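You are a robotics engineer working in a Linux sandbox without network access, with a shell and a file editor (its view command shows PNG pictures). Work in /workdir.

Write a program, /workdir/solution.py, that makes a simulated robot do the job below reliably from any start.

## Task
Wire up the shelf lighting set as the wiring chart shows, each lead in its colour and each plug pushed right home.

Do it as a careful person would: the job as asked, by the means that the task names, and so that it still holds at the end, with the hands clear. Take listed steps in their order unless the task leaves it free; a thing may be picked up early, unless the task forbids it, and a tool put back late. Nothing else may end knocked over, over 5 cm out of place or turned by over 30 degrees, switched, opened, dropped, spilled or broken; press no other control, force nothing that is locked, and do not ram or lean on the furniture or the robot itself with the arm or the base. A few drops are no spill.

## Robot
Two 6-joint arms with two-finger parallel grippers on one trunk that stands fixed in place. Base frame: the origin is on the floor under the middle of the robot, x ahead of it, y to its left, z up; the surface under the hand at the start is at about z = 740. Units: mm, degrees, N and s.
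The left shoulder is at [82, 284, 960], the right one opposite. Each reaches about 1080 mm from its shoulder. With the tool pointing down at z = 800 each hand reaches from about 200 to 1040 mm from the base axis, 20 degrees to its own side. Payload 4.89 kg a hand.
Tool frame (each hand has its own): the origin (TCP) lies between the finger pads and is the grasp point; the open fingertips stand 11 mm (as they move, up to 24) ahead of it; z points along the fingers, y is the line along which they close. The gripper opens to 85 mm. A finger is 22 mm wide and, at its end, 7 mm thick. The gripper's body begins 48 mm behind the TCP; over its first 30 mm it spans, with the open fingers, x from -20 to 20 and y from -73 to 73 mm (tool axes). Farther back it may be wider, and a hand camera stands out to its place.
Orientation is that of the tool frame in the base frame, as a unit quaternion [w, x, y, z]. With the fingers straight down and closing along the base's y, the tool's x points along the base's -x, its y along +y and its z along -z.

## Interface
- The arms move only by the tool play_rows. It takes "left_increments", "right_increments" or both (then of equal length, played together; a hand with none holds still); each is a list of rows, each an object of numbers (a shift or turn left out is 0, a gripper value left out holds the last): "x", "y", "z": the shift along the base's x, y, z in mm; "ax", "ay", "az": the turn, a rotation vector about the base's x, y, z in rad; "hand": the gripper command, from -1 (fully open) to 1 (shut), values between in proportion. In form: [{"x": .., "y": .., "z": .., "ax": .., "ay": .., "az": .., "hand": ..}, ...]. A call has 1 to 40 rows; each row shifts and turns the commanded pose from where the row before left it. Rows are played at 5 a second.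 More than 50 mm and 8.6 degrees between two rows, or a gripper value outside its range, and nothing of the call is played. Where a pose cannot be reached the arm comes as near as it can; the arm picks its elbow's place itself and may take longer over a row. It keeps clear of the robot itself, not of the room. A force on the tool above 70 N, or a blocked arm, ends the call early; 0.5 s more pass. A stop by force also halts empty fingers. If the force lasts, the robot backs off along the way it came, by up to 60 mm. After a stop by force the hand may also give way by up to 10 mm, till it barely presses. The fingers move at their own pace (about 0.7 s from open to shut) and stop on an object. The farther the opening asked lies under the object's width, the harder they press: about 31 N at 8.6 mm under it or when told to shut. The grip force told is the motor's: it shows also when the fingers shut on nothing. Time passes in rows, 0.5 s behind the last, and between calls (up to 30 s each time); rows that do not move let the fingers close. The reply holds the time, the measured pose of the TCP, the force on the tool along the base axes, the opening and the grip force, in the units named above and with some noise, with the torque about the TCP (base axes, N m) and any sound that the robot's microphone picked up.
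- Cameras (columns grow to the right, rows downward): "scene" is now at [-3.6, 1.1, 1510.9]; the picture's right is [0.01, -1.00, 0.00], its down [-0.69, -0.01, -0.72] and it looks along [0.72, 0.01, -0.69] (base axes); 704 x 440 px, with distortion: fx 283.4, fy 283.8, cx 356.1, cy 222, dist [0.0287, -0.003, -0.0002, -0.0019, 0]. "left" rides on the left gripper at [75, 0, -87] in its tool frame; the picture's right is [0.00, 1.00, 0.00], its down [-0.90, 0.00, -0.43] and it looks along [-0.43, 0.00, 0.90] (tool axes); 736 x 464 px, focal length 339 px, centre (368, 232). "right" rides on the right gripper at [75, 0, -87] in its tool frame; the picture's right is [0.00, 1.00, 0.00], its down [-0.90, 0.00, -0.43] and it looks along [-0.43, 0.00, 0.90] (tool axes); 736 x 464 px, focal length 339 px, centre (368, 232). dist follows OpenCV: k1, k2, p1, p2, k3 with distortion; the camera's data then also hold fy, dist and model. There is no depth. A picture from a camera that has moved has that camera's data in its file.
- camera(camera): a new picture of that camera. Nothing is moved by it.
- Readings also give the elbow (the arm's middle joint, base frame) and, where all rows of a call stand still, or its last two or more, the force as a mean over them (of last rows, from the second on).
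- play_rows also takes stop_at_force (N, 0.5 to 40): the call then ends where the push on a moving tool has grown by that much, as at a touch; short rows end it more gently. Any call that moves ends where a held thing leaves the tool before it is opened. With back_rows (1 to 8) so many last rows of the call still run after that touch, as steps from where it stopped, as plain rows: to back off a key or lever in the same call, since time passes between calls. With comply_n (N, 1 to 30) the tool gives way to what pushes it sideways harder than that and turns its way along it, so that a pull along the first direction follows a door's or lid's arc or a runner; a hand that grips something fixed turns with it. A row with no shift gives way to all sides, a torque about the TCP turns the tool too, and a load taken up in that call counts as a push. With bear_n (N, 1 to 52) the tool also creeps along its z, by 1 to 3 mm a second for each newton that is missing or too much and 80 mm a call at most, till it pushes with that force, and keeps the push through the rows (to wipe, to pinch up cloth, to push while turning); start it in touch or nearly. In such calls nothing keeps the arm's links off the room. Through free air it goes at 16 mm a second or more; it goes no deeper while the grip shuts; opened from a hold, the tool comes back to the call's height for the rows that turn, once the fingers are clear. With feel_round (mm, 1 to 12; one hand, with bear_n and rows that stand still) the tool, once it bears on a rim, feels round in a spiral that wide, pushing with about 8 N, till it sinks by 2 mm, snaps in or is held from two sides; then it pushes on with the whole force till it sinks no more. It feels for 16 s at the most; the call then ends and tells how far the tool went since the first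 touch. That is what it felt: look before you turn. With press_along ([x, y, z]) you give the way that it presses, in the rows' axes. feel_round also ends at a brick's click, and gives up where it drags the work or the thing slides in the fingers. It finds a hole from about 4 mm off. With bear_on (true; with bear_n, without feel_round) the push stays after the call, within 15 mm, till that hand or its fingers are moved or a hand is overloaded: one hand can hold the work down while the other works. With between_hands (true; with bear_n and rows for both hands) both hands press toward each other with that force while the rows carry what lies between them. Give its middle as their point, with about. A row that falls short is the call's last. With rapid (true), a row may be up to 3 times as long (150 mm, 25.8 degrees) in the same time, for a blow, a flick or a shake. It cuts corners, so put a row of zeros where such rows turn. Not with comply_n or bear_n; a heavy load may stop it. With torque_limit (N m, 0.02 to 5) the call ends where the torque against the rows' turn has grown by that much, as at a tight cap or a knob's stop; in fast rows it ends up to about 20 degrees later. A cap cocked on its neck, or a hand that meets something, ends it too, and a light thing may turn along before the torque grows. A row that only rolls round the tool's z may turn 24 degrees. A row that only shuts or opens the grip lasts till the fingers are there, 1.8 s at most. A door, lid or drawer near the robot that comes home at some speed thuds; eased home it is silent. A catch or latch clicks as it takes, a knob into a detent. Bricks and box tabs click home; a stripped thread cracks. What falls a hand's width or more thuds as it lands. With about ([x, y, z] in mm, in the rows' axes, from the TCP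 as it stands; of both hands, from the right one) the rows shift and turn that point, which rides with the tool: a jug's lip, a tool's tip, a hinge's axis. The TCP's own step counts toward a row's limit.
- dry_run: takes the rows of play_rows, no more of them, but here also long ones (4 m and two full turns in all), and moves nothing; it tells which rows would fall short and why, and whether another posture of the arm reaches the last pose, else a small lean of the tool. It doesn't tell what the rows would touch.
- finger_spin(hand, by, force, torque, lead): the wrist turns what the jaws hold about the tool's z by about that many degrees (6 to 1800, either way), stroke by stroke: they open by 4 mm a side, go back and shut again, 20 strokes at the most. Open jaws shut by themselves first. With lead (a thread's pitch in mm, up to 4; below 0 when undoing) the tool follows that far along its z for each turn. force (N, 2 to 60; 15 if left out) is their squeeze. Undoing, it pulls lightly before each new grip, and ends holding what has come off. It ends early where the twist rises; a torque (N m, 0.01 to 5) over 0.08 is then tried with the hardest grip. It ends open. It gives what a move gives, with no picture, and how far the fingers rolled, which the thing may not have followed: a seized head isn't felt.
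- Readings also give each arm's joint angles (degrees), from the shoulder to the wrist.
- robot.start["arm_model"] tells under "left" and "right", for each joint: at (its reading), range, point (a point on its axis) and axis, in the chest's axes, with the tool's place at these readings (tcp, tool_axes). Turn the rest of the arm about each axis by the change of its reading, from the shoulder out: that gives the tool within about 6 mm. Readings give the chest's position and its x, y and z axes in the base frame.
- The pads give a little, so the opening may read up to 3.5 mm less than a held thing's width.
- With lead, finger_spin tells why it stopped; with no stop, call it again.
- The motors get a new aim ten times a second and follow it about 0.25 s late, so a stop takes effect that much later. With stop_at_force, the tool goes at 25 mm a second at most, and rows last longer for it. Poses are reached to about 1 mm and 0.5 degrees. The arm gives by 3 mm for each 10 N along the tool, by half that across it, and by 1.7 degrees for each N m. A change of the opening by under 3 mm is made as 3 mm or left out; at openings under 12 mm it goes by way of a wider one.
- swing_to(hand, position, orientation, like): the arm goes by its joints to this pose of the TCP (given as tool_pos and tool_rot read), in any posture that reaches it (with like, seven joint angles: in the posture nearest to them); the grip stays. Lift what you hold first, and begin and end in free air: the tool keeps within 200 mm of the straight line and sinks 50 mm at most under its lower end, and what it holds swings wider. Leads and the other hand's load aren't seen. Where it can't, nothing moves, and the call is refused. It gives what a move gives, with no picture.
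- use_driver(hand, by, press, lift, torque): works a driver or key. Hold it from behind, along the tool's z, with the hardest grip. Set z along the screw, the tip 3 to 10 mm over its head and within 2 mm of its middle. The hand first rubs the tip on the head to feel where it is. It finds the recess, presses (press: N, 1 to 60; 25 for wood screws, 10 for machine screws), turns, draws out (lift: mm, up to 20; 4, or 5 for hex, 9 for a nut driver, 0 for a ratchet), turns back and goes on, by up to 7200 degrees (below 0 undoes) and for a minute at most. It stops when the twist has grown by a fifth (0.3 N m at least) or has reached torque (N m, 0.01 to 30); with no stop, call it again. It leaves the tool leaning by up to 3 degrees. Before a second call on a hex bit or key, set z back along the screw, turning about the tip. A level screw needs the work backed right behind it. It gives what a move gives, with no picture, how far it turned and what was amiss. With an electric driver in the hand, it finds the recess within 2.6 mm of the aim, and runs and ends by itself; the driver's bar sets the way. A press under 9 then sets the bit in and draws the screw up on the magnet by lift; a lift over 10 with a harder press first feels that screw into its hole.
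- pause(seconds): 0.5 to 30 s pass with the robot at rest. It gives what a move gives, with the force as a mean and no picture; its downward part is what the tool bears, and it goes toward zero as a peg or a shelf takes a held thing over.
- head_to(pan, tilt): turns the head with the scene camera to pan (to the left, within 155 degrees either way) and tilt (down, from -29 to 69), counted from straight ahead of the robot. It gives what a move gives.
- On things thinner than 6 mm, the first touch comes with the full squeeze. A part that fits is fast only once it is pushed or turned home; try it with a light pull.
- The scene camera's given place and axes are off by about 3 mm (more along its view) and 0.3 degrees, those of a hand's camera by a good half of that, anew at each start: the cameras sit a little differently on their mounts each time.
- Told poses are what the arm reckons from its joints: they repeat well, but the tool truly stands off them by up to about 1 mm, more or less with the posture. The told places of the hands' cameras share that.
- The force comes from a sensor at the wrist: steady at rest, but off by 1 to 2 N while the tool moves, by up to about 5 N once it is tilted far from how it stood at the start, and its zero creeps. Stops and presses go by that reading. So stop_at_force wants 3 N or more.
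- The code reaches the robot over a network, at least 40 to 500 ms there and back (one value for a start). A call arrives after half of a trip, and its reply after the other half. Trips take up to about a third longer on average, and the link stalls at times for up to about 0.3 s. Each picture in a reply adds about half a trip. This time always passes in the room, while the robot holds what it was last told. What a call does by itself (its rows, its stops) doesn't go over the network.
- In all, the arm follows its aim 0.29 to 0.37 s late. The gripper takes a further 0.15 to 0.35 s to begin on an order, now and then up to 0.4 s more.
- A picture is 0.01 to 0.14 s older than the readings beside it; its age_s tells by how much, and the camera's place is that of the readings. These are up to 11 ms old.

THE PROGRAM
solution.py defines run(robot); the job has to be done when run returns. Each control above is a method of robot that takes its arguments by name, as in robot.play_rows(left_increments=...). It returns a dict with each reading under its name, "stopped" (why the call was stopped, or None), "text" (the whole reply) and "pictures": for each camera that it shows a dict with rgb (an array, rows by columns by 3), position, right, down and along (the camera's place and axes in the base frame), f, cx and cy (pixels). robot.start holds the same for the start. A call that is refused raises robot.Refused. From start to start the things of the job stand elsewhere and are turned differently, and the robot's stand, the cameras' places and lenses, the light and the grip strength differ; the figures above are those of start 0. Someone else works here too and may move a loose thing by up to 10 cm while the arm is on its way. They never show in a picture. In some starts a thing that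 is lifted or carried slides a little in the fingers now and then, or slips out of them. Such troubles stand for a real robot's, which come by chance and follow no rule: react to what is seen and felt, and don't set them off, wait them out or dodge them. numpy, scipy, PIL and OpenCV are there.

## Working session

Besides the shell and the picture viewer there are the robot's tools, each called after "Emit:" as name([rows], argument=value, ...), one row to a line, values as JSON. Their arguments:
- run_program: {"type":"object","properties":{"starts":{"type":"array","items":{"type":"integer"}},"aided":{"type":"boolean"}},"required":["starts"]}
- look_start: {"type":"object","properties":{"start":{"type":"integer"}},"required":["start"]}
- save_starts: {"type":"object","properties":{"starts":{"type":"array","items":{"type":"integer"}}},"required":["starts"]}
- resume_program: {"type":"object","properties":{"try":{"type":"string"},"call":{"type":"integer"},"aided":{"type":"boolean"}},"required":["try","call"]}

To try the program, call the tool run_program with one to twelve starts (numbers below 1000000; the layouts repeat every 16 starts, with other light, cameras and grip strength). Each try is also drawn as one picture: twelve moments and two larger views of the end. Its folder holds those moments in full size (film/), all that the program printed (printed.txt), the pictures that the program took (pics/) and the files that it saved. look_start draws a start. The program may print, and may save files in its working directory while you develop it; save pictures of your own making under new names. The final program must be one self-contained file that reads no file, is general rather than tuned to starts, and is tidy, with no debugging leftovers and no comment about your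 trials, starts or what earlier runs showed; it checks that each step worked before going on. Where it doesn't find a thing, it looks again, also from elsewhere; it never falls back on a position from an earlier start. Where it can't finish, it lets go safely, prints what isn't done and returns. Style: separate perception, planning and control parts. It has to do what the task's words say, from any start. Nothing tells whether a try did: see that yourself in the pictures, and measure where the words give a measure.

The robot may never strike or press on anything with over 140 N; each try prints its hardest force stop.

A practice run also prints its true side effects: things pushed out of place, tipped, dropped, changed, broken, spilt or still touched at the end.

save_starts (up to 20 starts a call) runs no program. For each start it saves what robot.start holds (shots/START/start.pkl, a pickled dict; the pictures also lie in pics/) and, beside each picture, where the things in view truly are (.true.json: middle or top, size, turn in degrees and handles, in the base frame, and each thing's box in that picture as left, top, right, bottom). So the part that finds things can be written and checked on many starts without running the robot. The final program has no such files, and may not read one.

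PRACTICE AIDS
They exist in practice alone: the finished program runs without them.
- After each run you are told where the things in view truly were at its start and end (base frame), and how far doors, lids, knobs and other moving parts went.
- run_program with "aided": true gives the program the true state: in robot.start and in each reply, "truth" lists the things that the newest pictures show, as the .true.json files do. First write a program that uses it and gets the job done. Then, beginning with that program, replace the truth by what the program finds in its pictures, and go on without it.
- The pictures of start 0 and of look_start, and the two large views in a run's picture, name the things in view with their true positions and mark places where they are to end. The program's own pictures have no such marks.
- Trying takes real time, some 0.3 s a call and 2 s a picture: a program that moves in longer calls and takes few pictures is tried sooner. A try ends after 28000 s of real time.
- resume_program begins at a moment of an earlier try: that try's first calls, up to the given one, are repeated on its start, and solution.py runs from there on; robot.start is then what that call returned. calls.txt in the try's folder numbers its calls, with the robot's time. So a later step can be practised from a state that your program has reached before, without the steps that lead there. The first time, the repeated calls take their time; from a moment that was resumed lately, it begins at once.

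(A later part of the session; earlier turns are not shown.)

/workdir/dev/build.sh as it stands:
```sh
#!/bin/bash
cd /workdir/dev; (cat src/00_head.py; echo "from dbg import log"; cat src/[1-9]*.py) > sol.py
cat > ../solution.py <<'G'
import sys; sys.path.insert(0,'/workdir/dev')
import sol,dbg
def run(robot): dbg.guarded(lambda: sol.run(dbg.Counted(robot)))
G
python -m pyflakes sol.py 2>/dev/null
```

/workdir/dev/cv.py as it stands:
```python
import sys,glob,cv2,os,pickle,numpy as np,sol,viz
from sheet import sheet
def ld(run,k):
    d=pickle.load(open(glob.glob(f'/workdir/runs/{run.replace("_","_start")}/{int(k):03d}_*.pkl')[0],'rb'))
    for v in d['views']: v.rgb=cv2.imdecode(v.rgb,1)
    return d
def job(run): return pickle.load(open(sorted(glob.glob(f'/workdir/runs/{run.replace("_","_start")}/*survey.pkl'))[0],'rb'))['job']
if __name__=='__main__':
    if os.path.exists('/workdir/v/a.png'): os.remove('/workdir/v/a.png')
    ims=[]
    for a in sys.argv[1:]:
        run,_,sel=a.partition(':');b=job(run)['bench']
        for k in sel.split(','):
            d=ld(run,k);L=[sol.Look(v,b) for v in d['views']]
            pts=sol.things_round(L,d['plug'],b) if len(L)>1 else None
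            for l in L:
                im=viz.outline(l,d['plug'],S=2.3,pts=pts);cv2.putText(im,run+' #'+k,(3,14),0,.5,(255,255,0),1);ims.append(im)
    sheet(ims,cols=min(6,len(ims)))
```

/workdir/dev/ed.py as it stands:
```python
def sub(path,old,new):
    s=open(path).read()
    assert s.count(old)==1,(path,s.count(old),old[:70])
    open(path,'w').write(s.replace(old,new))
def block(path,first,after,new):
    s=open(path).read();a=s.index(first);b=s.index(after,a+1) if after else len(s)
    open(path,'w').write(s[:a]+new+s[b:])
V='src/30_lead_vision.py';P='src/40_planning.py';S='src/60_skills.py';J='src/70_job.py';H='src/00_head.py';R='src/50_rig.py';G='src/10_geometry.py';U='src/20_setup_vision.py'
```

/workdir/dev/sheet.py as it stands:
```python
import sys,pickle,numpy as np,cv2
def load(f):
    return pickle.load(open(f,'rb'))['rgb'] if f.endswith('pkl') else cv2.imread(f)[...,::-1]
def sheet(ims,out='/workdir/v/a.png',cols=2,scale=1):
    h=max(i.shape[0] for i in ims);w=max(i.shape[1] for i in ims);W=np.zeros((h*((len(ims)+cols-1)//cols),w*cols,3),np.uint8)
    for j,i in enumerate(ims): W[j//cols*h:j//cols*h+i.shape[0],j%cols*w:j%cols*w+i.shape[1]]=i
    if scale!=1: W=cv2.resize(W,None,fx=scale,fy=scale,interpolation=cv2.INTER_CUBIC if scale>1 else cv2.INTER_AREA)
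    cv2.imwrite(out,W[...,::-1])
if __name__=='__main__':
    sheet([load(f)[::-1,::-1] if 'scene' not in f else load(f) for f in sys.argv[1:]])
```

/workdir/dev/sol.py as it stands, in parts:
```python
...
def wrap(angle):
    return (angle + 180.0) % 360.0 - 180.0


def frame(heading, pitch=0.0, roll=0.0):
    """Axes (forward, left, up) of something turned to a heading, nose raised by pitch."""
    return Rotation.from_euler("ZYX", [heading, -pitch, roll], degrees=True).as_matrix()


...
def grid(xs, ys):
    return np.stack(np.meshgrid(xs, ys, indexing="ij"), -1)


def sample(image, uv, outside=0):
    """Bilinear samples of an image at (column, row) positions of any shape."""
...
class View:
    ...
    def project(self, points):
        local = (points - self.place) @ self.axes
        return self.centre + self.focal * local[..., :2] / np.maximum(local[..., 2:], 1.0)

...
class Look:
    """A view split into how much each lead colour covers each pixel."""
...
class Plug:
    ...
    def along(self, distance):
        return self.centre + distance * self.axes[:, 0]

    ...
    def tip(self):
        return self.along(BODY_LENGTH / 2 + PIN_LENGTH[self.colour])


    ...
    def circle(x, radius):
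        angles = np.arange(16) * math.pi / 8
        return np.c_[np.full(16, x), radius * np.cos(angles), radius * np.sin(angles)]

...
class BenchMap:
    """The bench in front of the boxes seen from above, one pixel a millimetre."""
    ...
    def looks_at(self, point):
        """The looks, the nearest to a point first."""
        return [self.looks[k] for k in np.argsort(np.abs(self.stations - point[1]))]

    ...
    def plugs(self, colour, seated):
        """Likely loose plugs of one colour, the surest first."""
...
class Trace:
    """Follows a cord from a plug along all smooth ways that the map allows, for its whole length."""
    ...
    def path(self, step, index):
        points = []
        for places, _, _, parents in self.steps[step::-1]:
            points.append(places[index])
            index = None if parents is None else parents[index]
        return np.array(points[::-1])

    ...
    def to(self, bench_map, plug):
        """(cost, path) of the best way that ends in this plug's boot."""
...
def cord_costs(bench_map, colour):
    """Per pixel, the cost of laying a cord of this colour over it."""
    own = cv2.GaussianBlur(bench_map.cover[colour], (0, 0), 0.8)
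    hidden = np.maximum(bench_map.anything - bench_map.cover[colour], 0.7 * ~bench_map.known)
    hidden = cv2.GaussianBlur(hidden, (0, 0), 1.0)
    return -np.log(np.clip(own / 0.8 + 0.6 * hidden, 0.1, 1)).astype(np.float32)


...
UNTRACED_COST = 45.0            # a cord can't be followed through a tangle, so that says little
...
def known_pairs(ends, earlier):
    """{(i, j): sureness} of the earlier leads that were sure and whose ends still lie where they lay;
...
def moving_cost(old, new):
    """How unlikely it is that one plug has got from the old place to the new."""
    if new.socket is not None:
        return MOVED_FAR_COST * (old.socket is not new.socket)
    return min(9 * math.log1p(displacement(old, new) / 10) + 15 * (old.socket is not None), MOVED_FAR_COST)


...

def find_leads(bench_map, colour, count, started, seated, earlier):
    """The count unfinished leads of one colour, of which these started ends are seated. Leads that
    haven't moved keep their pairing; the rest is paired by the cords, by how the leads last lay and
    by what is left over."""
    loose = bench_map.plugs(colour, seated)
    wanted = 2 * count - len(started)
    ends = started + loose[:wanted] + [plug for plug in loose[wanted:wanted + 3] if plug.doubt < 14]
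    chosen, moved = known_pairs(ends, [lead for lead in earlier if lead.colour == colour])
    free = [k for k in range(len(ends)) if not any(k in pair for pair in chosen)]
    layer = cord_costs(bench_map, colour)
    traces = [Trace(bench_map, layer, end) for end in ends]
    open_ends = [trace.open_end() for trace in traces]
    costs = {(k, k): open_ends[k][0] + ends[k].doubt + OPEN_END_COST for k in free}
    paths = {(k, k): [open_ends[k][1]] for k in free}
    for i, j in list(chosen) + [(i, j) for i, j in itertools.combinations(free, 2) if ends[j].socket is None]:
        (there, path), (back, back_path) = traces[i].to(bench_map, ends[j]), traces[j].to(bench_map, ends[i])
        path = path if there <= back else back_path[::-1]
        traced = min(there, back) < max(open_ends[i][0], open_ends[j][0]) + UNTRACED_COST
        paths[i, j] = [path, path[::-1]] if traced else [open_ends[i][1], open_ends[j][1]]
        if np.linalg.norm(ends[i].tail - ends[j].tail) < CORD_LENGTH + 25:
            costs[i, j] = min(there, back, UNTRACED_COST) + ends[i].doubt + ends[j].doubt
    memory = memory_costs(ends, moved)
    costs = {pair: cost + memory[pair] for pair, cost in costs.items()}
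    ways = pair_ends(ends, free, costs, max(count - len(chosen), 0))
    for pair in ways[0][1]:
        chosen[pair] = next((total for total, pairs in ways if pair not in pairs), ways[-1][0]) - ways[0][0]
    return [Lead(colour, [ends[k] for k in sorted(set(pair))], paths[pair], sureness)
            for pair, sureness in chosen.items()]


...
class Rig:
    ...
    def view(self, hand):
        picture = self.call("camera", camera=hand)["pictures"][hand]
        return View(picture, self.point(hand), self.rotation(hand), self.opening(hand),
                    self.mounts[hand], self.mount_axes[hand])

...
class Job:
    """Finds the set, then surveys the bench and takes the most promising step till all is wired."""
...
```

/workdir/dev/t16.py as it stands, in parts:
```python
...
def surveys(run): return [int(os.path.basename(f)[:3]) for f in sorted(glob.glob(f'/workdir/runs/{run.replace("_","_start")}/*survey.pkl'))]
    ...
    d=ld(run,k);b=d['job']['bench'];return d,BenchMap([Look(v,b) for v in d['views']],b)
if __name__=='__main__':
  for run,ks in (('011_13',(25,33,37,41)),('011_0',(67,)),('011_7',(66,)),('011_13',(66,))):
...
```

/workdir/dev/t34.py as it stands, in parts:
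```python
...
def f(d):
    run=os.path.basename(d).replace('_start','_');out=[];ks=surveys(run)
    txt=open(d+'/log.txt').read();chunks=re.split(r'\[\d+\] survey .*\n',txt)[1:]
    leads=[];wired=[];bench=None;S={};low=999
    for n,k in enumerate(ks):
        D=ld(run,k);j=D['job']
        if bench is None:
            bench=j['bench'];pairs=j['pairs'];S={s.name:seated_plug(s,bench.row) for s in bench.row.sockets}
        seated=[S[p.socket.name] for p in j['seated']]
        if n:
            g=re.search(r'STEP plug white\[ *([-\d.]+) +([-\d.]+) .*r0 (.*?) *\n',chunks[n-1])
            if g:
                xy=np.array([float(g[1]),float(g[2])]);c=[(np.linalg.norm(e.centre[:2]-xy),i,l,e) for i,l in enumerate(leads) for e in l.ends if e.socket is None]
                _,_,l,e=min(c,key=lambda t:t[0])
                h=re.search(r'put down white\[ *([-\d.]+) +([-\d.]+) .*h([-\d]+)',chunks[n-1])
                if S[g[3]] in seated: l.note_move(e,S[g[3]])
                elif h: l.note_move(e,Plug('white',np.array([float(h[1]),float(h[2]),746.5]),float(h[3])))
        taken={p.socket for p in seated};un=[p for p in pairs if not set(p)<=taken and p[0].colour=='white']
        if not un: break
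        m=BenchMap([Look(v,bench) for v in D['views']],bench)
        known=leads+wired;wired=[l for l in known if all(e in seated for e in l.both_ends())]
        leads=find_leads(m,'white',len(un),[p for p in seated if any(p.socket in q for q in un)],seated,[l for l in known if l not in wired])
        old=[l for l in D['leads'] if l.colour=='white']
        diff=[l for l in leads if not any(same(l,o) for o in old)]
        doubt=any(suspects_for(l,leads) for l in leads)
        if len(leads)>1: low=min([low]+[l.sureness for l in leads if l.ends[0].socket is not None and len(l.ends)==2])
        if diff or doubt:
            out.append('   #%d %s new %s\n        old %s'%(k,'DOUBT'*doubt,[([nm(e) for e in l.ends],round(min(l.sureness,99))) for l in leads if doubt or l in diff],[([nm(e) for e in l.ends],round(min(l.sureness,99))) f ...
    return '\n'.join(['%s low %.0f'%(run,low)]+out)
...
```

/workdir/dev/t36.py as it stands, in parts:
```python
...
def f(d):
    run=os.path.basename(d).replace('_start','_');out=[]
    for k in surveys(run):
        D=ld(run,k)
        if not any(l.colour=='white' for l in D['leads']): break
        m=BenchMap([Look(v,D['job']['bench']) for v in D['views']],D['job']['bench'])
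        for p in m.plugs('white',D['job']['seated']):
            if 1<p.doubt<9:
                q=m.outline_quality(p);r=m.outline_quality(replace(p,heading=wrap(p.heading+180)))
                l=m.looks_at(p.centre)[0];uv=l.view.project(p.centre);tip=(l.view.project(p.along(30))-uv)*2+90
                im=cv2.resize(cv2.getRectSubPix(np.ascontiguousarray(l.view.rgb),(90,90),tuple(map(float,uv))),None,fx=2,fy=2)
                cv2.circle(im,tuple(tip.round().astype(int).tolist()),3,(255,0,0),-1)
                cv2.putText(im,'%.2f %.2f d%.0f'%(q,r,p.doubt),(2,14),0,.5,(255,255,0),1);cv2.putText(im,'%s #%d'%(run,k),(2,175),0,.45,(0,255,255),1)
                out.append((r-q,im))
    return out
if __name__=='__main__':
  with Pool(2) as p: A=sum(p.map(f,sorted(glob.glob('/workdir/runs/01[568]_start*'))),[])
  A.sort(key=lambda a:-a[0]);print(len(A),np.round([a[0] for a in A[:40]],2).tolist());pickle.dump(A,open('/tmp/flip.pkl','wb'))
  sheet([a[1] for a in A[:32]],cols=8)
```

View /workdir/v/a.png

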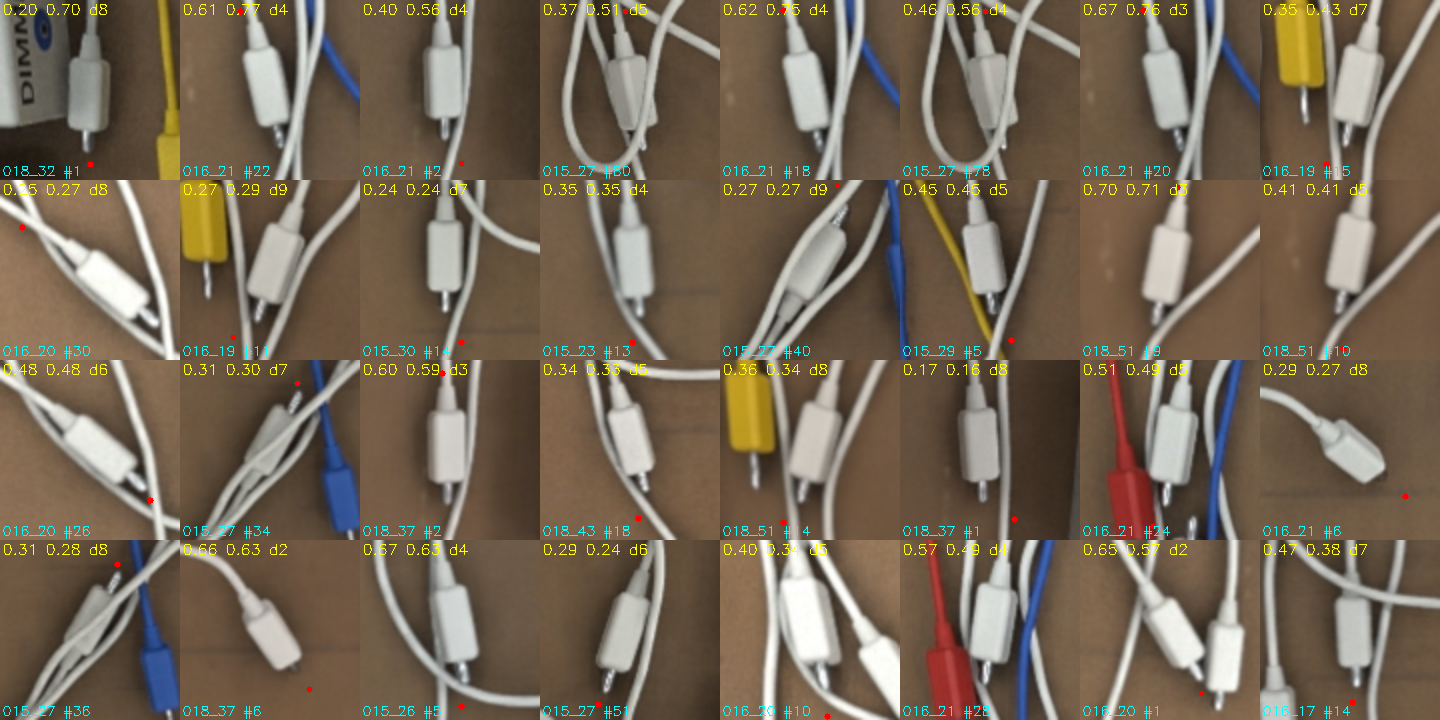

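```bash
cd /workdir/dev; cat > t37.py <<'E'
from t16 import *
from sheet import sheet
from multiprocessing import Pool
import pickle
def cue(m,p):
    tot=0
    for l in m.looks_at(p.centre)[:2]:
        xs=np.arange(-24,24.1,1.);P=p.centre+grid(xs,np.array([-1,0,1.]))@frame(p.heading).T[:2]
        uv=l.view.project(P)
        if (sample(l.on_bench.astype(np.float32),uv)<.5).any(): continue
        b=sample(l.brightness,uv).min(1);b=b/np.median(b[np.abs(xs)<10])
        tot+=b[xs<=-13].mean()-b[xs>=13].mean()
    return tot
def f(d):
    run=os.path.basename(d).replace('_start','_');out=[]
    for k in surveys(run):
        D=ld(run,k)
        if not any(l.colour=='white' for l in D['leads']): break
        m=BenchMap([Look(v,D['job']['bench']) for v in D['views']],D['job']['bench'])
        for p in m.plugs('white',D['job']['seated']):
            if p.doubt<9:
                q=cue(m,p)
                l=m.looks_at(p.centre)[0];uv=l.view.project(p.centre);tip=(l.view.project(p.along(30))-uv)*2+90
                im=cv2.resize(cv2.getRectSubPix(np.ascontiguousarray(l.view.rgb),(90,90),tuple(map(float,uv))),None,fx=2,fy=2)
                cv2.circle(im,tuple(tip.round().astype(int).tolist()),3,(255,0,0),-1)
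                cv2.putText(im,'%.2f d%.0f'%(q,p.doubt),(2,14),0,.5,(255,255,0),1);cv2.putText(im,'%s #%d'%(run,k),(2,175),0,.45,(0,255,255),1)
                out.append((q,p.doubt,im))
    return out
if __name__=='__main__':
  with Pool(2) as p: A=sum(p.map(f,sorted(glob.glob('/workdir/runs/01[568]_start*'))),[])
  A.sort(key=lambda a:a[0]);print(len(A),np.round(np.percentile([a[0] for a in A],[1,2,5,10,50,90]),2).tolist());pickle.dump(A,open('/tmp/flip.pkl','wb'))
  sheet([a[2] for a in A if a[1]>.7][:32],cols=8)
E
time python t37.py
```

```text
1267 [-0.09, 0.04, 0.18, 0.22, 0.4, 0.74]
real	1m27.899s
user	2m34.285s
sys	0m1.522s
```

View /workdir/v/a.png

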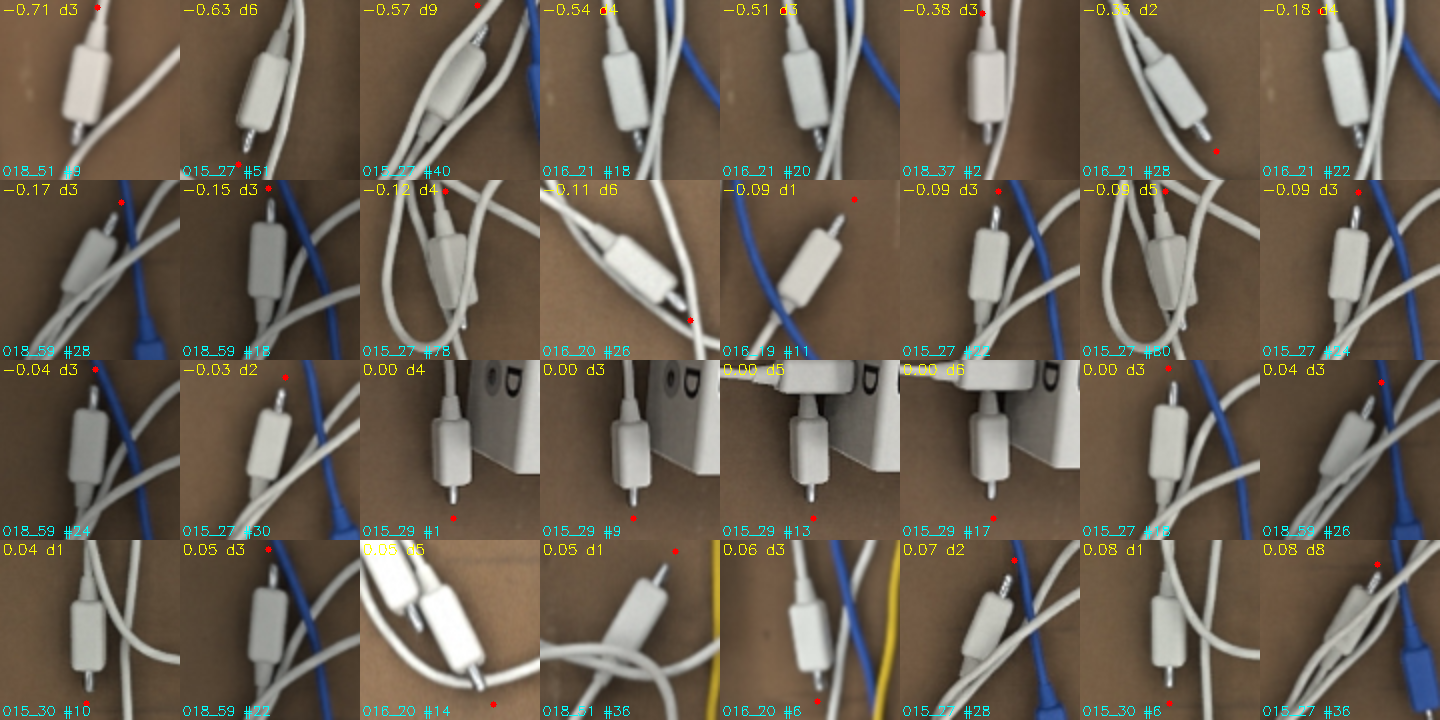

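```bash
cd /workdir/dev; python - <<'E'
from ed import *
sub(V,'def find_leads(','''def right_way_round(bench_map, layer, plug, ends, earlier):
    """A plug whose pin touches a cord like its own may be seen back to front. Gives it as it lay
    before and as its cord leads to one of the other ends."""
    def cost(way):
        trace = Trace(bench_map, layer, way)
        return (min([UNTRACED_COST] + [trace.to(bench_map, end)[0] for end in ends if end is not plug])
                + min((moving_cost(old, way) for lead in earlier for old in lead.ends), default=0))

    turned = replace(plug, heading=wrap(plug.heading + 180))
    return turned if 1 < plug.doubt < 12 and cost(turned) + 10 < cost(plug) else plug


def find_leads(''')
sub(V,'''    chosen, moved = known_pairs(ends, [lead for lead in earlier if lead.colour == colour])
    free = [k for k in range(len(ends)) if not any(k in pair for pair in chosen)]
    layer = cord_costs(bench_map, colour)
''','''    layer, earlier = cord_costs(bench_map, colour), [lead for lead in earlier if lead.colour == colour]
    ends = [right_way_round(bench_map, layer, end, ends, earlier) for end in ends]
    chosen, moved = known_pairs(ends, earlier)
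    free = [k for k in range(len(ends)) if not any(k in pair for pair in chosen)]
''')
s=open('t34.py').read()
s=s.replace("def f(d):\n","""IMS=[];orig=sol.right_way_round;TAG=['']
def spy(m,layer,plug,ends,earlier):
    p=orig(m,layer,plug,ends,earlier)
    if p is not plug:
        l=m.looks_at(p.centre)[0];uv=l.view.project(p.centre);tip=(l.view.project(p.along(30))-uv)*2+90
        im=cv2.resize(cv2.getRectSubPix(np.ascontiguousarray(l.view.rgb),(90,90),tuple(map(float,uv))),None,fx=2,fy=2)
        cv2.circle(im,tuple(tip.round().astype(int).tolist()),3,(255,0,0),-1);cv2.putText(im,TAG[0]+' d%.0f'%p.doubt,(2,175),0,.45,(0,255,255),1);IMS.append(im)
    return p
sol.right_way_round=spy
def f(d):
    IMS.clear()
""").replace("        known=leads+wired","        TAG[0]='%s #%d'%(run,k);known=leads+wired").replace("+out)\n","+out),list(IMS)\n")
s=s[:s.index("  with Pool")]+"""  from sheet import sheet
  A=[]
  with Pool(2) as p:
    for l,ims in p.imap(f,sorted(glob.glob('/workdir/runs/%s_start*'%sys.argv[1]))): print(l,flush=True);A+=ims
  if A: sheet(A[:40],cols=8)
"""
open('t34.py','w').write(s)
E
./build.sh; time python t34.py '01[4568]'
```

```text
014_1 low 49
014_2 low 31
014_3 low 72
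014_4 low 45
014_5 low 35
   #2  new [([(787, 221), (854, -294)], 20)]
        old [([(787, 221)], 20)]
   #34  new [(['channel 1', (851, -246)], 43)]
        old [(['channel 1', (806, -118)], 0)]
   #44  new [(['channel 1', (842, -253)], 43)]
        old [(['channel 1', (799, -125)], 0)]
   #99  new [(['LIGHT D', (854, -87)], 37)]
        old [(['LIGHT D', (828, -134)], 7)]
   #101  new [(['LIGHT D', (854, -87)], 37)]
        old [(['LIGHT D', (828, -134)], 8)]
014_6 low 76
014_8 low 74
014_9 low 74
015_16 low 75
015_23 low 74
015_26 low 92
015_27 low 19
015_28 low 91
015_29 low 70
015_30 low 59
015_31 low 80
016_17 low 76
016_18 low 34
016_19 low 73
016_20 low 55
   #26  new [([(703, 265), (731, -176)], 45)]
        old [([(703, 265), (747, -189)], 9)]
   #30  new [([(703, 265), (726, -170)], 45)]
        old [([(703, 265), (744, -187)], 12)]
016_21 low 75
   #6  new [([(813, 55), (794, -321)], 18)]
        old [([(813, 55)], 3)]
   #18  new [([(642, 252), (741, -257)], 70)]
        old [([(642, 252)], 18)]
   #20  new [([(642, 252), (741, -258)], 70)]
        old [([(642, 252), (757, -233)], 5)]
   #22  new [([(642, 252), (741, -259)], 70)]
        old [([(642, 252)], 21)]
016_22 low 76
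016_24 low 76
016_25 low 43
018_32 low 54
018_34 low 33
018_35 low 75
018_37 low 59
   #2  new [([(786, 221), (852, -296)], 20)]
        old [([(786, 221)], 24)]
018_43 low 55
018_50 low 33
018_51 low 78
   #6  new [([(851, 346), (732, -154)], 76)]
        old [([(851, 346)], 14)]
   #9  new [([(851, 346), (734, -158)], 76)]
        old [([(851, 346)], 91)]
018_59 low 52
real	3m25.031s
user	6m26.841s
sys	0m2.356s
```

View /workdir/v/a.png

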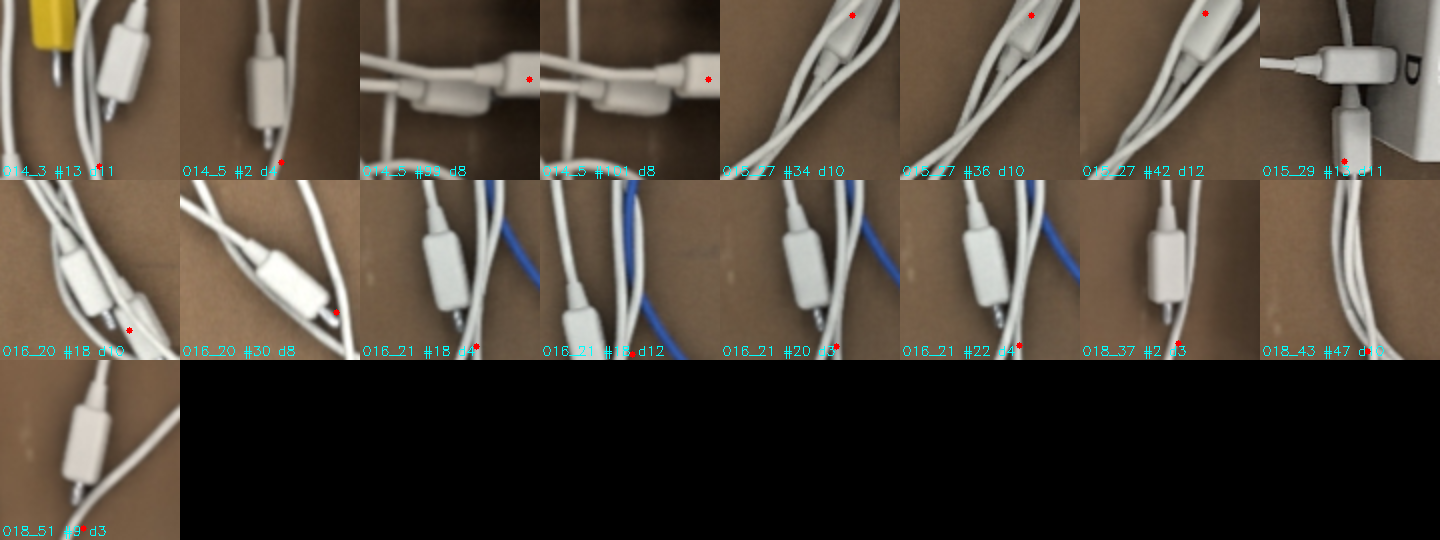

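```bash
cd /workdir/dev; sed -i 's/if 1 < plug.doubt < 12 and cost(turned)/if 1 < plug.doubt < 9.5 and cost(turned)/' src/30_lead_vision.py; ./build.sh; cat >> ../solution.py <<'E'
orig=sol.Job.survey
def survey(self,aside=0.0):
    before=self.doubtful
    orig(self,aside)
    whites=[l for l in self.leads if l.colour=='white']
    started=[l for l in whites if l.ends[0].socket is not None]
    if started and len(whites) in (2,3) and len(self.laid_out)<3*(4-len(whites)):
        for l in started+[w for w in whites if w not in started][-1:]: l.sureness=0
        self.doubtful=before+1
        dbg.log('FORCED DOUBT',self.doubtful)
sol.Job.survey=survey
E
cat rep.sh
```

```text
#!/bin/bash
for d in /workdir/runs/$1_start*; do echo "== ${d##*/} steps $(grep -c STEP $d/log.txt) rake $(grep -c 'STEP rake' $d/log.txt) tow $(grep -c 'STEP tow' $d/log.txt) put $(grep -c 'put down' $d/log.txt)"; grep -E "MISHAP|UNSEATED|SHORT|PAIRS|TRUE OUT|NO |CRASH|Giving|HEARD|STOPPED|TEXT|press again" $d/log.txt | cut -c1-190; done
```

Emit:
run_program(starts=[100,21,27,34,50,104], aided=true)

```text
start 100: the program ran to its end; ended at 428 s after 248 calls; force stops 0; side effects: lt lead7 a is still touched; picture: runs/023_start100/film.png
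truly, at the start (base frame, mm): red lead middle [686.0, 151.0, 743.0]; red plug middle [696.0, 412.0, 746.0], turned -3.0 degrees; red plug middle [677.0, -111.0, 746.0], turned 177.0 degrees; yellow lead middle [797.0, 127.0, 743.0]; yellow plug middle [845.0, 384.0, 746.0], turned 1.0 degrees; yellow plug middle [738.0, -128.0, 746.0], turned 175.0 degrees; blue lead middle [833.0, 142.0, 743.0]; blue plug middle [794.0, 402.0, 746.0], turned 9.0 degrees; blue plug middle [878.0, -117.0, 746.0], turned -176.0 degrees; white lead middle [642.0, -73.0, 743.0]; white plug middle [654.0, 188.0, 746.0], turned -3.0 degrees; white plug middle [630.0, -334.0, 746.0], turned 177.0 degrees; white lead middle [740.0, 16.0, 745.0]; white plug middle [703.0, 273.0, 746.0], turned 12.0 degrees; white plug middle [813.0, -230.0, 748.0], turned -148.0 degrees; white lead middle [822.0, -91.0, 743.0]
truly, at the end (base frame, mm): red lead middle [686.0, 151.0, 743.0]; red plug middle [677.0, -111.0, 746.0], turned 177.0 degrees; yellow lead middle [793.0, 128.0, 743.0]; yellow plug middle [844.0, 385.0, 746.0], turned -9.0 degrees; yellow plug middle [738.0, -128.0, 746.0], turned 174.0 degrees; blue lead middle [816.0, 124.0, 743.0]; blue plug middle [876.0, -122.0, 746.0], turned -139.0 degrees; white lead middle [695.0, -220.0, 745.0]; white plug middle [648.0, 13.0, 746.0], turned -10.0 degrees; white plug middle [881.0, -352.0, 764.0], turned -90.0 degrees; white lead middle [743.0, 7.0, 744.0]; white plug middle [704.0, 265.0, 746.0], turned 9.0 degrees; white plug middle [808.0, -244.0, 746.0], turned -148.0 degrees; white lead middle [770.0, -186.0, 749.0]; white plug middle [881.0, -55.0, 764.0], turned -90.0 degrees; white plug middle [881.0, -204.0, 764.0], turned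 -90.0 degrees
CRASH error("OpenCV(4.12.0) /io/opencv/modules/imgproc/src/imgwarp.cpp:1703: error: (-215:Assertion failed) !_map1.empty() in function 'remap'\n")
done 0, not done 0

start 21: the program ran to its end; ended at 1817 s after 1051 calls; force stops 0; side effects: none; picture: runs/023_start21/film.png
truly, at the start (base frame, mm): red lead middle [685.0, -21.0, 743.0]; red plug middle [705.0, 237.0, 746.0], turned -1.0 degrees; red plug middle [678.0, -280.0, 748.0], turned -172.0 degrees; yellow lead middle [757.0, 97.0, 743.0]; yellow plug middle [787.0, 358.0, 746.0], turned -8.0 degrees; yellow plug middle [733.0, -165.0, 749.0], turned 174.0 degrees; blue lead middle [823.0, 30.0, 745.0]; blue plug middle [858.0, 288.0, 746.0], turned 179.0 degrees; blue plug middle [807.0, -224.0, 746.0], turned 19.0 degrees; white lead middle [682.0, -3.0, 743.0]; white plug middle [643.0, 251.0, 746.0], turned -2.0 degrees; white plug middle [740.0, -257.0, 746.0], turned -169.0 degrees; white lead middle [709.0, -192.0, 744.0]; white plug middle [716.0, 58.0, 747.0], turned 22.0 degrees; white plug middle [680.0, -448.0, 746.0], turned 176.0 degrees; white lead middle [817.0, -36.0, 743.0]
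truly, at the end (base frame, mm): red lead middle [758.0, 192.0, 751.0]; red plug middle [881.0, 325.0, 764.0], turned -90.0 degrees; red plug middle [881.0, 55.0, 764.0], turned -90.0 degrees; yellow lead middle [760.0, 152.0, 749.0]; yellow plug middle [883.0, 235.0, 764.0], turned -90.0 degrees; yellow plug middle [883.0, 20.0, 764.0], turned -90.0 degrees; blue lead middle [762.0, 105.0, 755.0]; blue plug middle [883.0, 145.0, 764.0], turned 90.0 degrees; blue plug middle [883.0, -15.0, 764.0], turned -90.0 degrees; white lead middle [771.0, -213.0, 750.0]; white plug middle [881.0, -50.0, 764.0], turned -90.0 degrees; white plug middle [881.0, -378.0, 764.0], turned -90.0 degrees; white lead middle [763.0, -116.0, 749.0]; white plug middle [881.0, -85.0, 764.0], turned -90.0 degrees; white plug middle [881.0, -230.0, 764.0], turned -90.0 degrees; white lead middle [791.0, -259.0, 748.0]
done 7, not done 0

start 27: the program ran to its end; ended at 1960 s after 1075 calls; force stops 0; side effects: none; picture: runs/023_start27/film.png
truly, at the start (base frame, mm): red lead middle [665.0, 126.0, 743.0]; red plug middle [667.0, 387.0, 746.0], turned 0.0 degrees; red plug middle [664.0, -136.0, 746.0], turned 180.0 degrees; yellow lead middle [847.0, 61.0, 743.0]; yellow plug middle [845.0, 324.0, 746.0], turned 1.0 degrees; yellow plug middle [849.0, -203.0, 746.0], turned 180.0 degrees; blue lead middle [752.0, 143.0, 743.0]; blue plug middle [729.0, 404.0, 746.0], turned 9.0 degrees; blue plug middle [791.0, -116.0, 746.0], turned -174.0 degrees; white lead middle [706.0, 36.0, 743.0]; white plug middle [653.0, 290.0, 747.0], turned 12.0 degrees; white plug middle [746.0, -221.0, 746.0], turned -174.0 degrees; white lead middle [706.0, -93.0, 744.0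]; white plug middle [699.0, 165.0, 746.0], turned 7.0 degrees; white plug middle [712.0, -352.0, 746.0], turned -173.0 degrees; white lead middle [768.0, -88.0, 743.0]
truly, at the end (base frame, mm): red lead middle [758.0, 293.0, 751.0]; red plug middle [881.0, 425.0, 764.0], turned -90.0 degrees; red plug middle [881.0, 155.0, 764.0], turned -90.0 degrees; yellow lead middle [760.0, 252.0, 748.0]; yellow plug middle [884.0, 335.0, 764.0], turned -90.0 degrees; yellow plug middle [883.0, 120.0, 764.0], turned -90.0 degrees; blue lead middle [755.0, 187.0, 750.0]; blue plug middle [883.0, 245.0, 764.0], turned -90.0 degrees; blue plug middle [883.0, 85.0, 764.0], turned -90.0 degrees; white lead middle [789.0, -84.0, 757.0]; white plug middle [881.0, 50.0, 764.0], turned -90.0 degrees; white plug middle [881.0, -278.0, 764.0], turned -90.0 degrees; white lead middle [788.0, -155.0, 752.0]; white plug middle [881.0, -20.0, 764.0], turned -90.0 degrees; white plug middle [881.0, -352.0, 764.0], turned -90.0 degrees; white lead middle [780.0, -126.0, 757.0]
done 7, not done 0

start 34: the program ran to its end; ended at 1978 s after 939 calls; force stops 0; side effects: none; picture: runs/023_start34/film.png
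truly, at the start (base frame, mm): red lead middle [681.0, -34.0, 744.0]; red plug middle [717.0, 217.0, 746.0], turned -3.0 degrees; red plug middle [664.0, -290.0, 746.0], turned 168.0 degrees; yellow lead middle [856.0, -38.0, 743.0]; yellow plug middle [842.0, 223.0, 746.0], turned 2.0 degrees; yellow plug middle [869.0, -299.0, 746.0], turned -176.0 degrees; blue lead middle [856.0, 82.0, 743.0]; blue plug middle [862.0, 344.0, 746.0], turned 0.0 degrees; blue plug middle [849.0, -179.0, 748.0], turned -174.0 degrees; white lead middle [652.0, -140.0, 743.0]; white plug middle [657.0, 121.0, 746.0], turned -1.0 degrees; white plug middle [647.0, -401.0, 746.0], turned 179.0 degrees; white lead middle [683.0, -116.0, 743.0]; white plug middle [696.0, 138.0, 747.0], turned -19.0 degrees; white plug middle [694.0, -371.0, 746.0], turned 166.0 degrees; white lead middle [791.0, -218.0, 743.0]
truly, at the end (base frame, mm): red lead middle [758.0, 194.0, 751.0]; red plug middle [881.0, 325.0, 764.0], turned -90.0 degrees; red plug middle [881.0, 55.0, 764.0], turned -90.0 degrees; yellow lead middle [762.0, 162.0, 750.0]; yellow plug middle [883.0, 235.0, 764.0], turned -90.0 degrees; yellow plug middle [883.0, 20.0, 764.0], turned -90.0 degrees; blue lead middle [768.0, 111.0, 750.0]; blue plug middle [883.0, 145.0, 764.0], turned -90.0 degrees; blue plug middle [883.0, -15.0, 764.0], turned 41.0 degrees; white lead middle [779.0, -151.0, 751.0]; white plug middle [881.0, -85.0, 764.0], turned -90.0 degrees; white plug middle [881.0, -230.0, 764.0], turned -90.0 degrees; white lead middle [770.0, -216.0, 753.0]; white plug middle [881.0, -50.0, 764.0], turned -90.0 degrees; white plug middle [881.0, -378.0, 764.0], turned -90.0 degrees; white lead middle [748.0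, -229.0, 749.0]
done 7, not done 0

start 50: the program ran to its end; ended at 1917 s after 1123 calls; force stops 0; side effects: none; picture: runs/023_start50/film.png
truly, at the start (base frame, mm): red lead middle [681.0, -34.0, 744.0]; red plug middle [717.0, 217.0, 746.0], turned -3.0 degrees; red plug middle [664.0, -290.0, 746.0], turned 168.0 degrees; yellow lead middle [856.0, -38.0, 743.0]; yellow plug middle [842.0, 223.0, 746.0], turned 2.0 degrees; yellow plug middle [869.0, -299.0, 746.0], turned -176.0 degrees; blue lead middle [856.0, 82.0, 743.0]; blue plug middle [862.0, 344.0, 746.0], turned 0.0 degrees; blue plug middle [849.0, -179.0, 748.0], turned -174.0 degrees; white lead middle [652.0, -140.0, 743.0]; white plug middle [657.0, 121.0, 746.0], turned -1.0 degrees; white plug middle [647.0, -401.0, 746.0], turned 179.0 degrees; white lead middle [683.0, -116.0, 743.0]; white plug middle [696.0, 138.0, 747.0], turned -19.0 degrees; white plug middle [694.0, -371.0, 746.0], turned 166.0 degrees; white lead middle [791.0, -218.0, 743.0]
truly, at the end (base frame, mm): red lead middle [759.0, 191.0, 749.0]; red plug middle [881.0, 325.0, 764.0], turned -90.0 degrees; red plug middle [881.0, 55.0, 764.0], turned -90.0 degrees; yellow lead middle [761.0, 154.0, 751.0]; yellow plug middle [883.0, 235.0, 764.0], turned -90.0 degrees; yellow plug middle [883.0, 20.0, 764.0], turned -90.0 degrees; blue lead middle [792.0, 143.0, 754.0]; blue plug middle [883.0, 145.0, 764.0], turned -90.0 degrees; blue plug middle [884.0, -15.0, 764.0], turned -84.0 degrees; white lead middle [770.0, -212.0, 753.0]; white plug middle [881.0, -50.0, 764.0], turned -90.0 degrees; white plug middle [881.0, -378.0, 764.0], turned -90.0 degrees; white lead middle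 [772.0, -200.0, 751.0]; white plug middle [881.0, -85.0, 764.0], turned -90.0 degrees; white plug middle [881.0, -230.0, 764.0], turned -90.0 degrees; white lead middle [749.0, -214.0, 750.0]
done 7, not done 0

start 104: the program ran to its end; ended at 1742 s after 998 calls; force stops 0; side effects: none; picture: runs/023_start104/film.png
truly, at the start (base frame, mm): red lead middle [773.0, 192.0, 743.0]; red plug middle [767.0, 451.0, 746.0], turned -1.0 degrees; red plug middle [782.0, -68.0, 746.0], turned -179.0 degrees; yellow lead middle [747.0, 85.0, 743.0]; yellow plug middle [754.0, 348.0, 746.0], turned -3.0 degrees; yellow plug middle [751.0, -178.0, 746.0], turned 180.0 degrees; blue lead middle [760.0, 109.0, 744.0]; blue plug middle [810.0, 360.0, 746.0], turned -12.0 degrees; blue plug middle [681.0, -134.0, 746.0], turned 168.0 degrees; white lead middle [653.0, 14.0, 743.0]; white plug middle [640.0, 275.0, 746.0], turned 3.0 degrees; white plug middle [667.0, -247.0, 746.0], turned -177.0 degrees; white lead middle [723.0, -51.0, 743.0]; white plug middle [712.0, 205.0, 746.0], turned -11.0 degrees; white plug middle [722.0, -310.0, 746.0], turned -176.0 degrees; white lead middle [766.0, -92.0, 743.0]
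truly, at the end (base frame, mm): red lead middle [759.0, 296.0, 749.0]; red plug middle [881.0, 425.0, 764.0], turned -90.0 degrees; red plug middle [881.0, 155.0, 764.0], turned -90.0 degrees; yellow lead middle [751.0, 220.0, 750.0]; yellow plug middle [883.0, 335.0, 764.0], turned -90.0 degrees; yellow plug middle [883.0, 120.0, 764.0], turned -90.0 degrees; blue lead middle [762.0, 136.0, 769.0]; blue plug middle [883.0, 245.0, 764.0], turned -90.0 degrees; blue plug middle [883.0, 85.0, 764.0], turned -90.0 degrees; white lead middle [771.0, -112.0, 749.0]; white plug middle [881.0, 50.0, 764.0], turned -90.0 degrees; white plug middle [881.0, -278.0, 764.0], turned -90.0 degrees; white lead middle [767.0, -32.0, 748.0]; white plug middle [881.0, 15.0, 764.0], turned -90.0 degrees; white plug middle [881.0, -130.0, 764.0], turned -90.0 degrees; white lead middle [785.0, -162.0, 752.0]
done 7, not done 0
```

```bash
cd /workdir/dev; ./rep.sh 023; tail -32 /workdir/runs/023_start100/log.txt | cut -c1-200; grep -n -A22 "^def sample" src/10_geometry.py
```

```text
== 023_start100 steps 8 rake 2 tow 0 put 1
[200] MISHAP there is no room for the fingers 
CRASH Traceback (most recent call last):
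== 023_start104 steps 22 rake 1 tow 1 put 6
TRUE OUT [ 1.4  1.7  1.4  0.7  1.1  1.   0.4  0.3  nan  nan -0.1  nan -0.5  nan]
PAIRS right 2
TRUE OUT [ 1.4  1.7  1.4  0.7  1.1  1.   0.4  0.3  nan  nan -0.1  nan -0.5  nan]
PAIRS right 2
== 023_start21 steps 25 rake 2 tow 1 put 6
[235] MISHAP the fingers met something beside the plug 
[388] TEXT right hand out of reach, approached as far as the arm can: row 12 (row 12: joint 3 at its end (1 is at the shoulder); short by 9.0 mm and 1.0 degrees) 
[407] MISHAP there is no room for the fingers 
TRUE OUT [1.5 1.9 1.8 1.3 1.7 1.7 1.1 1.1 nan nan 1.  nan 0.8 nan]
PAIRS right 2
TRUE OUT [1.5 1.9 1.8 1.3 1.7 1.7 1.1 1.1 nan nan 1.  nan 0.8 nan]
PAIRS right 2
== 023_start27 steps 27 rake 2 tow 1 put 8
[219] MISHAP there is no room for the fingers 
[464] MISHAP the plug isn't where it was seen 
[568] MISHAP the cord is caught 
[601] MISHAP the cord is caught 
TRUE OUT [-1.  -1.6 -0.7 -1.3 -1.9 -0.9 -1.4  nan -1.5  nan  nan  nan -1.8 -1.9]
PAIRS right 2
TRUE OUT [-1.  -1.6 -0.7 -1.3 -0.9 -0.9 -1.4  nan -1.5  nan  nan  nan -1.8 -1.9]
PAIRS right 2
== 023_start34 steps 21 rake 1 tow 0 put 6
TRUE OUT [-0.6 -0.   0.1 -0.2  0.3  0.4 -0.   0.   nan  nan  0.2  nan  0.5  nan]
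PAIRS right 2
TRUE OUT [-0.6 -0.   0.1 -0.2  0.3  0.4 -0.   0.   nan  nan  0.2  nan  0.5  nan]
PAIRS right 2
== 023_start50 steps 28 rake 1 tow 3 put 7
[652] MISHAP the cord is caught 
[679] MISHAP the fingers met something beside the plug 
[855] MISHAP there is no room for the fingers 
[878] MISHAP the cord was caught or slipped 
[897] MISHAP there is no room for the fingers 
TRUE OUT [-1.6 -0.8 -0.5 -0.7 -0.1  0.  -0.4 -0.2  nan  nan  0.2  nan  0.7  nan]
PAIRS right 2
TRUE OUT [-1.6 -0.8 -0.5 -0.7 -0.1 -1.  -0.4 -0.2  nan  nan  0.2  nan  0.7  nan]
PAIRS right 2
                                        ~~~~~~~^^^^^^^^^^^^^^^^^^^^
  File "/workdir/dev/sol.py", line 2238, in run
    Job(robot).run()
    ~~~~~~~~~~~~~~^^
  File "/workdir/dev/sol.py", line 2230, in run
    self.work()
    ~~~~~~~~~^^
  File "/workdir/dev/sol.py", line 2204, in work
    complete = self.wire()
  File "/workdir/dev/sol.py", line 2190, in wire
    idle = 0 if self.take_step(idle) else idle + 1
                ~~~~~~~~~~~~~~^^^^^^
  File "/workdir/dev/sol.py", line 2174, in take_step
    if not way(task):
           ~~~^^^^^^
  File "/workdir/dev/sol.py", line 2132, in plug_in
    place = resting_place(arms, hand, self.map, task, near) or plug
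            ~~~~~~~~~~~~~^^^^^^^^^^^^^^^^^^^^^^^^^^^^^^^^^^
  File "/workdir/dev/sol.py", line 1400, in resting_place
    costs = (600 * crowding(bench_map, bench_map.others(task.lead), cells, heading, 30, 22)
                   ~~~~~~~~^^^^^^^^^^^^^^^^^^^^^^^^^^^^^^^^^^^^^^^^^^^^^^^^^^^^^^^^^^^^^^^^
  File "/workdir/dev/sol.py", line 1377, in crowding
    return bench_map.at(others, np.asarray(centres)[..., None, :2] + offsets, 1).mean(-1)
           ~~~~~~~~~~~~^^^^^^^^^^^^^^^^^^^^^^^^^^^^^^^^^^^^^^^^^^^^^^^^^^^^^^^^^
  File "/workdir/dev/sol.py", line 886, in at
    return sample(layer, self.pixels(points), outside)
  File "/workdir/dev/sol.py", line 87, in sample
    values = cv2.remap(image, padded.reshape(-1, 1024, 2), None, cv2.INTER_LINEAR,
                       borderValue=(outside,) * 4)
cv2.error: OpenCV(4.12.0) /io/opencv/modules/imgproc/src/imgwarp.cpp:1703: error: (-215:Assertion failed) !_map1.empty() in function 'remap'

Trying anew with the white plug for LIGHT A: there is no room for the fingers.
35:def sample(image, uv, outside=0):
36-    """Bilinear samples of an image at (column, row) positions of any shape."""
37-    flat = np.asarray(uv, np.float32).reshape(-1, 2)
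38-    count = len(flat)
39-    padded = np.zeros((-(-count // 1024) * 1024, 2), np.float32)
40-    padded[:count] = flat
41-    values = cv2.remap(image, padded.reshape(-1, 1024, 2), None, cv2.INTER_LINEAR,
42-                       borderValue=(outside,) * 4)
43-    return values.reshape(len(padded), -1)[:count].reshape(np.shape(uv)[:-1] + image.shape[2:])
44-
45-
46-@dataclass
47-class Pose:
48-    """A TCP position with the tool's heading and forward tilt."""
49-    point: np.ndarray
50-    heading: float
51-    tilt: float
52-
53-    @property
54-    def axes(self):
55-        return tool_axes(self.heading, self.tilt)
56-
57-    def shifted(self, shift):
```

```bash
cd /workdir/dev; for s in 21 27 50; do echo == $s; grep -E "survey|STEP|put down|FORCED|MISHAP" /workdir/runs/023_start$s/log.txt | sed -e "s/('[ryb]', [0-9], [0-9]*), //g" -e "s/('w', //g" -e 's/ 746.5\]/]/; s/p0 r0//' | awk '/FORCED/{f=1} f' | grep -v FORCED | head -30 | cut -c1-110; done
```

```text
== 21
[159] STEP plug white[785.1  18.4] h88  channel 3 
[176] put down white[782.1 -19.6] h80  
[193] survey [2, 55), 2, 72), 2, 72)] #017
[193] STEP plug white[ 680.1 -448.6 ] h-95  LIGHT A 
[205] put down white[ 746.1 -650.6 ] h-80  
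[222] survey [2, 55), 2, 76), 2, 76)] #020
[222] STEP plug white[ 727.1 -134.6 ] h85  channel 2 
[235] MISHAP the fingers met something beside the plug 
[247] survey [2, 55), 2, 76), 2, 76)] #023
[247] STEP plug white[782.1 -18.6] h90  channel 3 
[261] put down white[650.1 -68.6] h80  
[278] survey [2, 55), 2, 65), 2, 28)] #026
[278] STEP plug white[640.1 -53.6] h105  channel 3 
[325] survey [2, 55), 2, 91)] #031
[325] STEP plug white[ 747.1 -652.6 ] h-85  LIGHT A 
[368] survey [2, 55), 2, 91)] #035
[368] STEP plug white[ 721.1 -117.6 ] h88  channel 2 
[383] put down white[794.1 132.4] h80  
[400] survey [2, 71), 2, 71)] #038
[400] STEP plug white[ 737.1 -259.6 ] h-75  LIGHT C 
[407] MISHAP there is no room for the fingers 
[419] survey [2, 71), 2, 71)] #040
[419] STEP plug white[642.1 252.4] h88  channel 1 
[434] put down white[794.1 202.4] h80  
[451] survey [2, 64), 2, 64)] #043
[451] STEP tow white[ 737.1 -259.6 ] h-75  
[476] survey [2, 69), 2, 69)] #045
[476] STEP plug white[ 707.1 -211.6 ] h-32  LIGHT C 
[491] put down white[ 746.1 -461.6 ] h-80  
[508] survey [2, 79), 2, 65)] #048
== 27
[163] STEP plug white[706.6  83.8] h82  channel 3 
[178] put down white[791.6  81.8] h80  
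[195] survey [2, 74), 2, 61), 2, 74)] #017
[195] STEP rake white[874.6 221.8] h88  
[212] survey [2, 61), 2, 74), 2, 74)] #018
[212] STEP plug white[837.6 219.8] h90  channel 2 
[219] MISHAP there is no room for the fingers 
[231] survey [2, 61), 2, 75), 2, 75)] #020
[231] STEP plug white[790.6  84.8] h62  channel 3 
[246] put down white[791.6  82.8] h80  
[263] survey [2, 61), 2, 75), 2, 75)] #023
[263] STEP tow white[837.6 220.8] h90  
[287] survey [2, 61), 2, 21), 2, 21)] #025
[287] STEP plug white[781.6  81.8] h58  channel 3 
[302] put down white[779.6  79.8] h80  
[319] survey [2, 61), 2, 12), 2, 12)] #028
[319] STEP plug white[814.6  62.8] h48  channel 2 
[334] put down white[707.6  60.8] h80  
[351] survey [2, 61), 2, 7), 2, 7)] #031
[351] STEP plug white[708.6  69.8] h90  channel 2 
[363] put down white[803.6  79.8] h80  
[380] survey [2, 61), 2, 32), 2, 32)] #034
[380] STEP plug white[767.6  82.8] h62  channel 3 
[416] survey [2, 61), 2, 32)] #038
[416] STEP plug white[807.6  86.8] h70  channel 2 
[457] survey [2, 61), 2, 66)] #042
[457] STEP plug white[ 750.6 -217.2 ] h-88  LIGHT C 
[464] MISHAP the plug isn't where it was seen 
[476] survey [2, 36), 2, 36)] #044
[476] STEP plug white[658.6 269.8] h115  channel 1 
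== 50
[143] STEP plug white[815.7   1.8] h72  channel 3 
[157] put down white[756.7 -24.2] h80  
[174] survey [2, 31), 2, 77), 2, 77)] #016
[174] STEP plug white[ 694.7 -369.2 ] h-102  LIGHT A 
[189] put down white[ 744.7 -619.2 ] h-80  
[206] survey [2, 31), 2, 81), 2, 62)] #019
[206] STEP plug white[ 657.7 -107.2 ] h108  channel 2 
[219] put down white[804.7 -13.2] h80  
[236] survey [2, 31), 2, 24), 2, 24)] #022
[236] STEP plug white[755.7 -24.2] h80  channel 3 
[278] survey [2, 31), 2, 24)] #026
[278] STEP plug white[ 733.7 -524.2 ] h-90  LIGHT A 
[317] survey [2, 31), 2, 24)] #030
[317] STEP plug white[ 646.7 -399.2 ] h-92  LIGHT C 
[329] put down white[ 744.7 -649.2 ] h-80  
[346] survey [2, 68), 2, 68)] #033
[346] STEP plug white[ 651.7 -137.2 ] h98  channel 1 
[361] put down white[744.7 112.8] h80  
[378] survey [2, 64), 2, 64)] #036
[378] STEP plug white[ 712.7 -406.2 ] h-90  LIGHT C 
[393] put down white[ 744.7 -644.2 ] h-80  
[410] survey [2, 45), 2, 45)] #039
[410] STEP plug white[810.7   1.8] h90  channel 2 
[452] survey [2, 45)] #043
[452] STEP plug white[ 744.7 -643.2 ] h-80  LIGHT C 
[490] survey [2, 45)] #047
[490] STEP plug white[ 725.7 -119.2 ] h88  channel 1 
[529] survey [('b', 2, 74)] #051
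[529] STEP rake blue[860.7 341.8] h90  
[547] survey [('b', 2, 99)] #052
```

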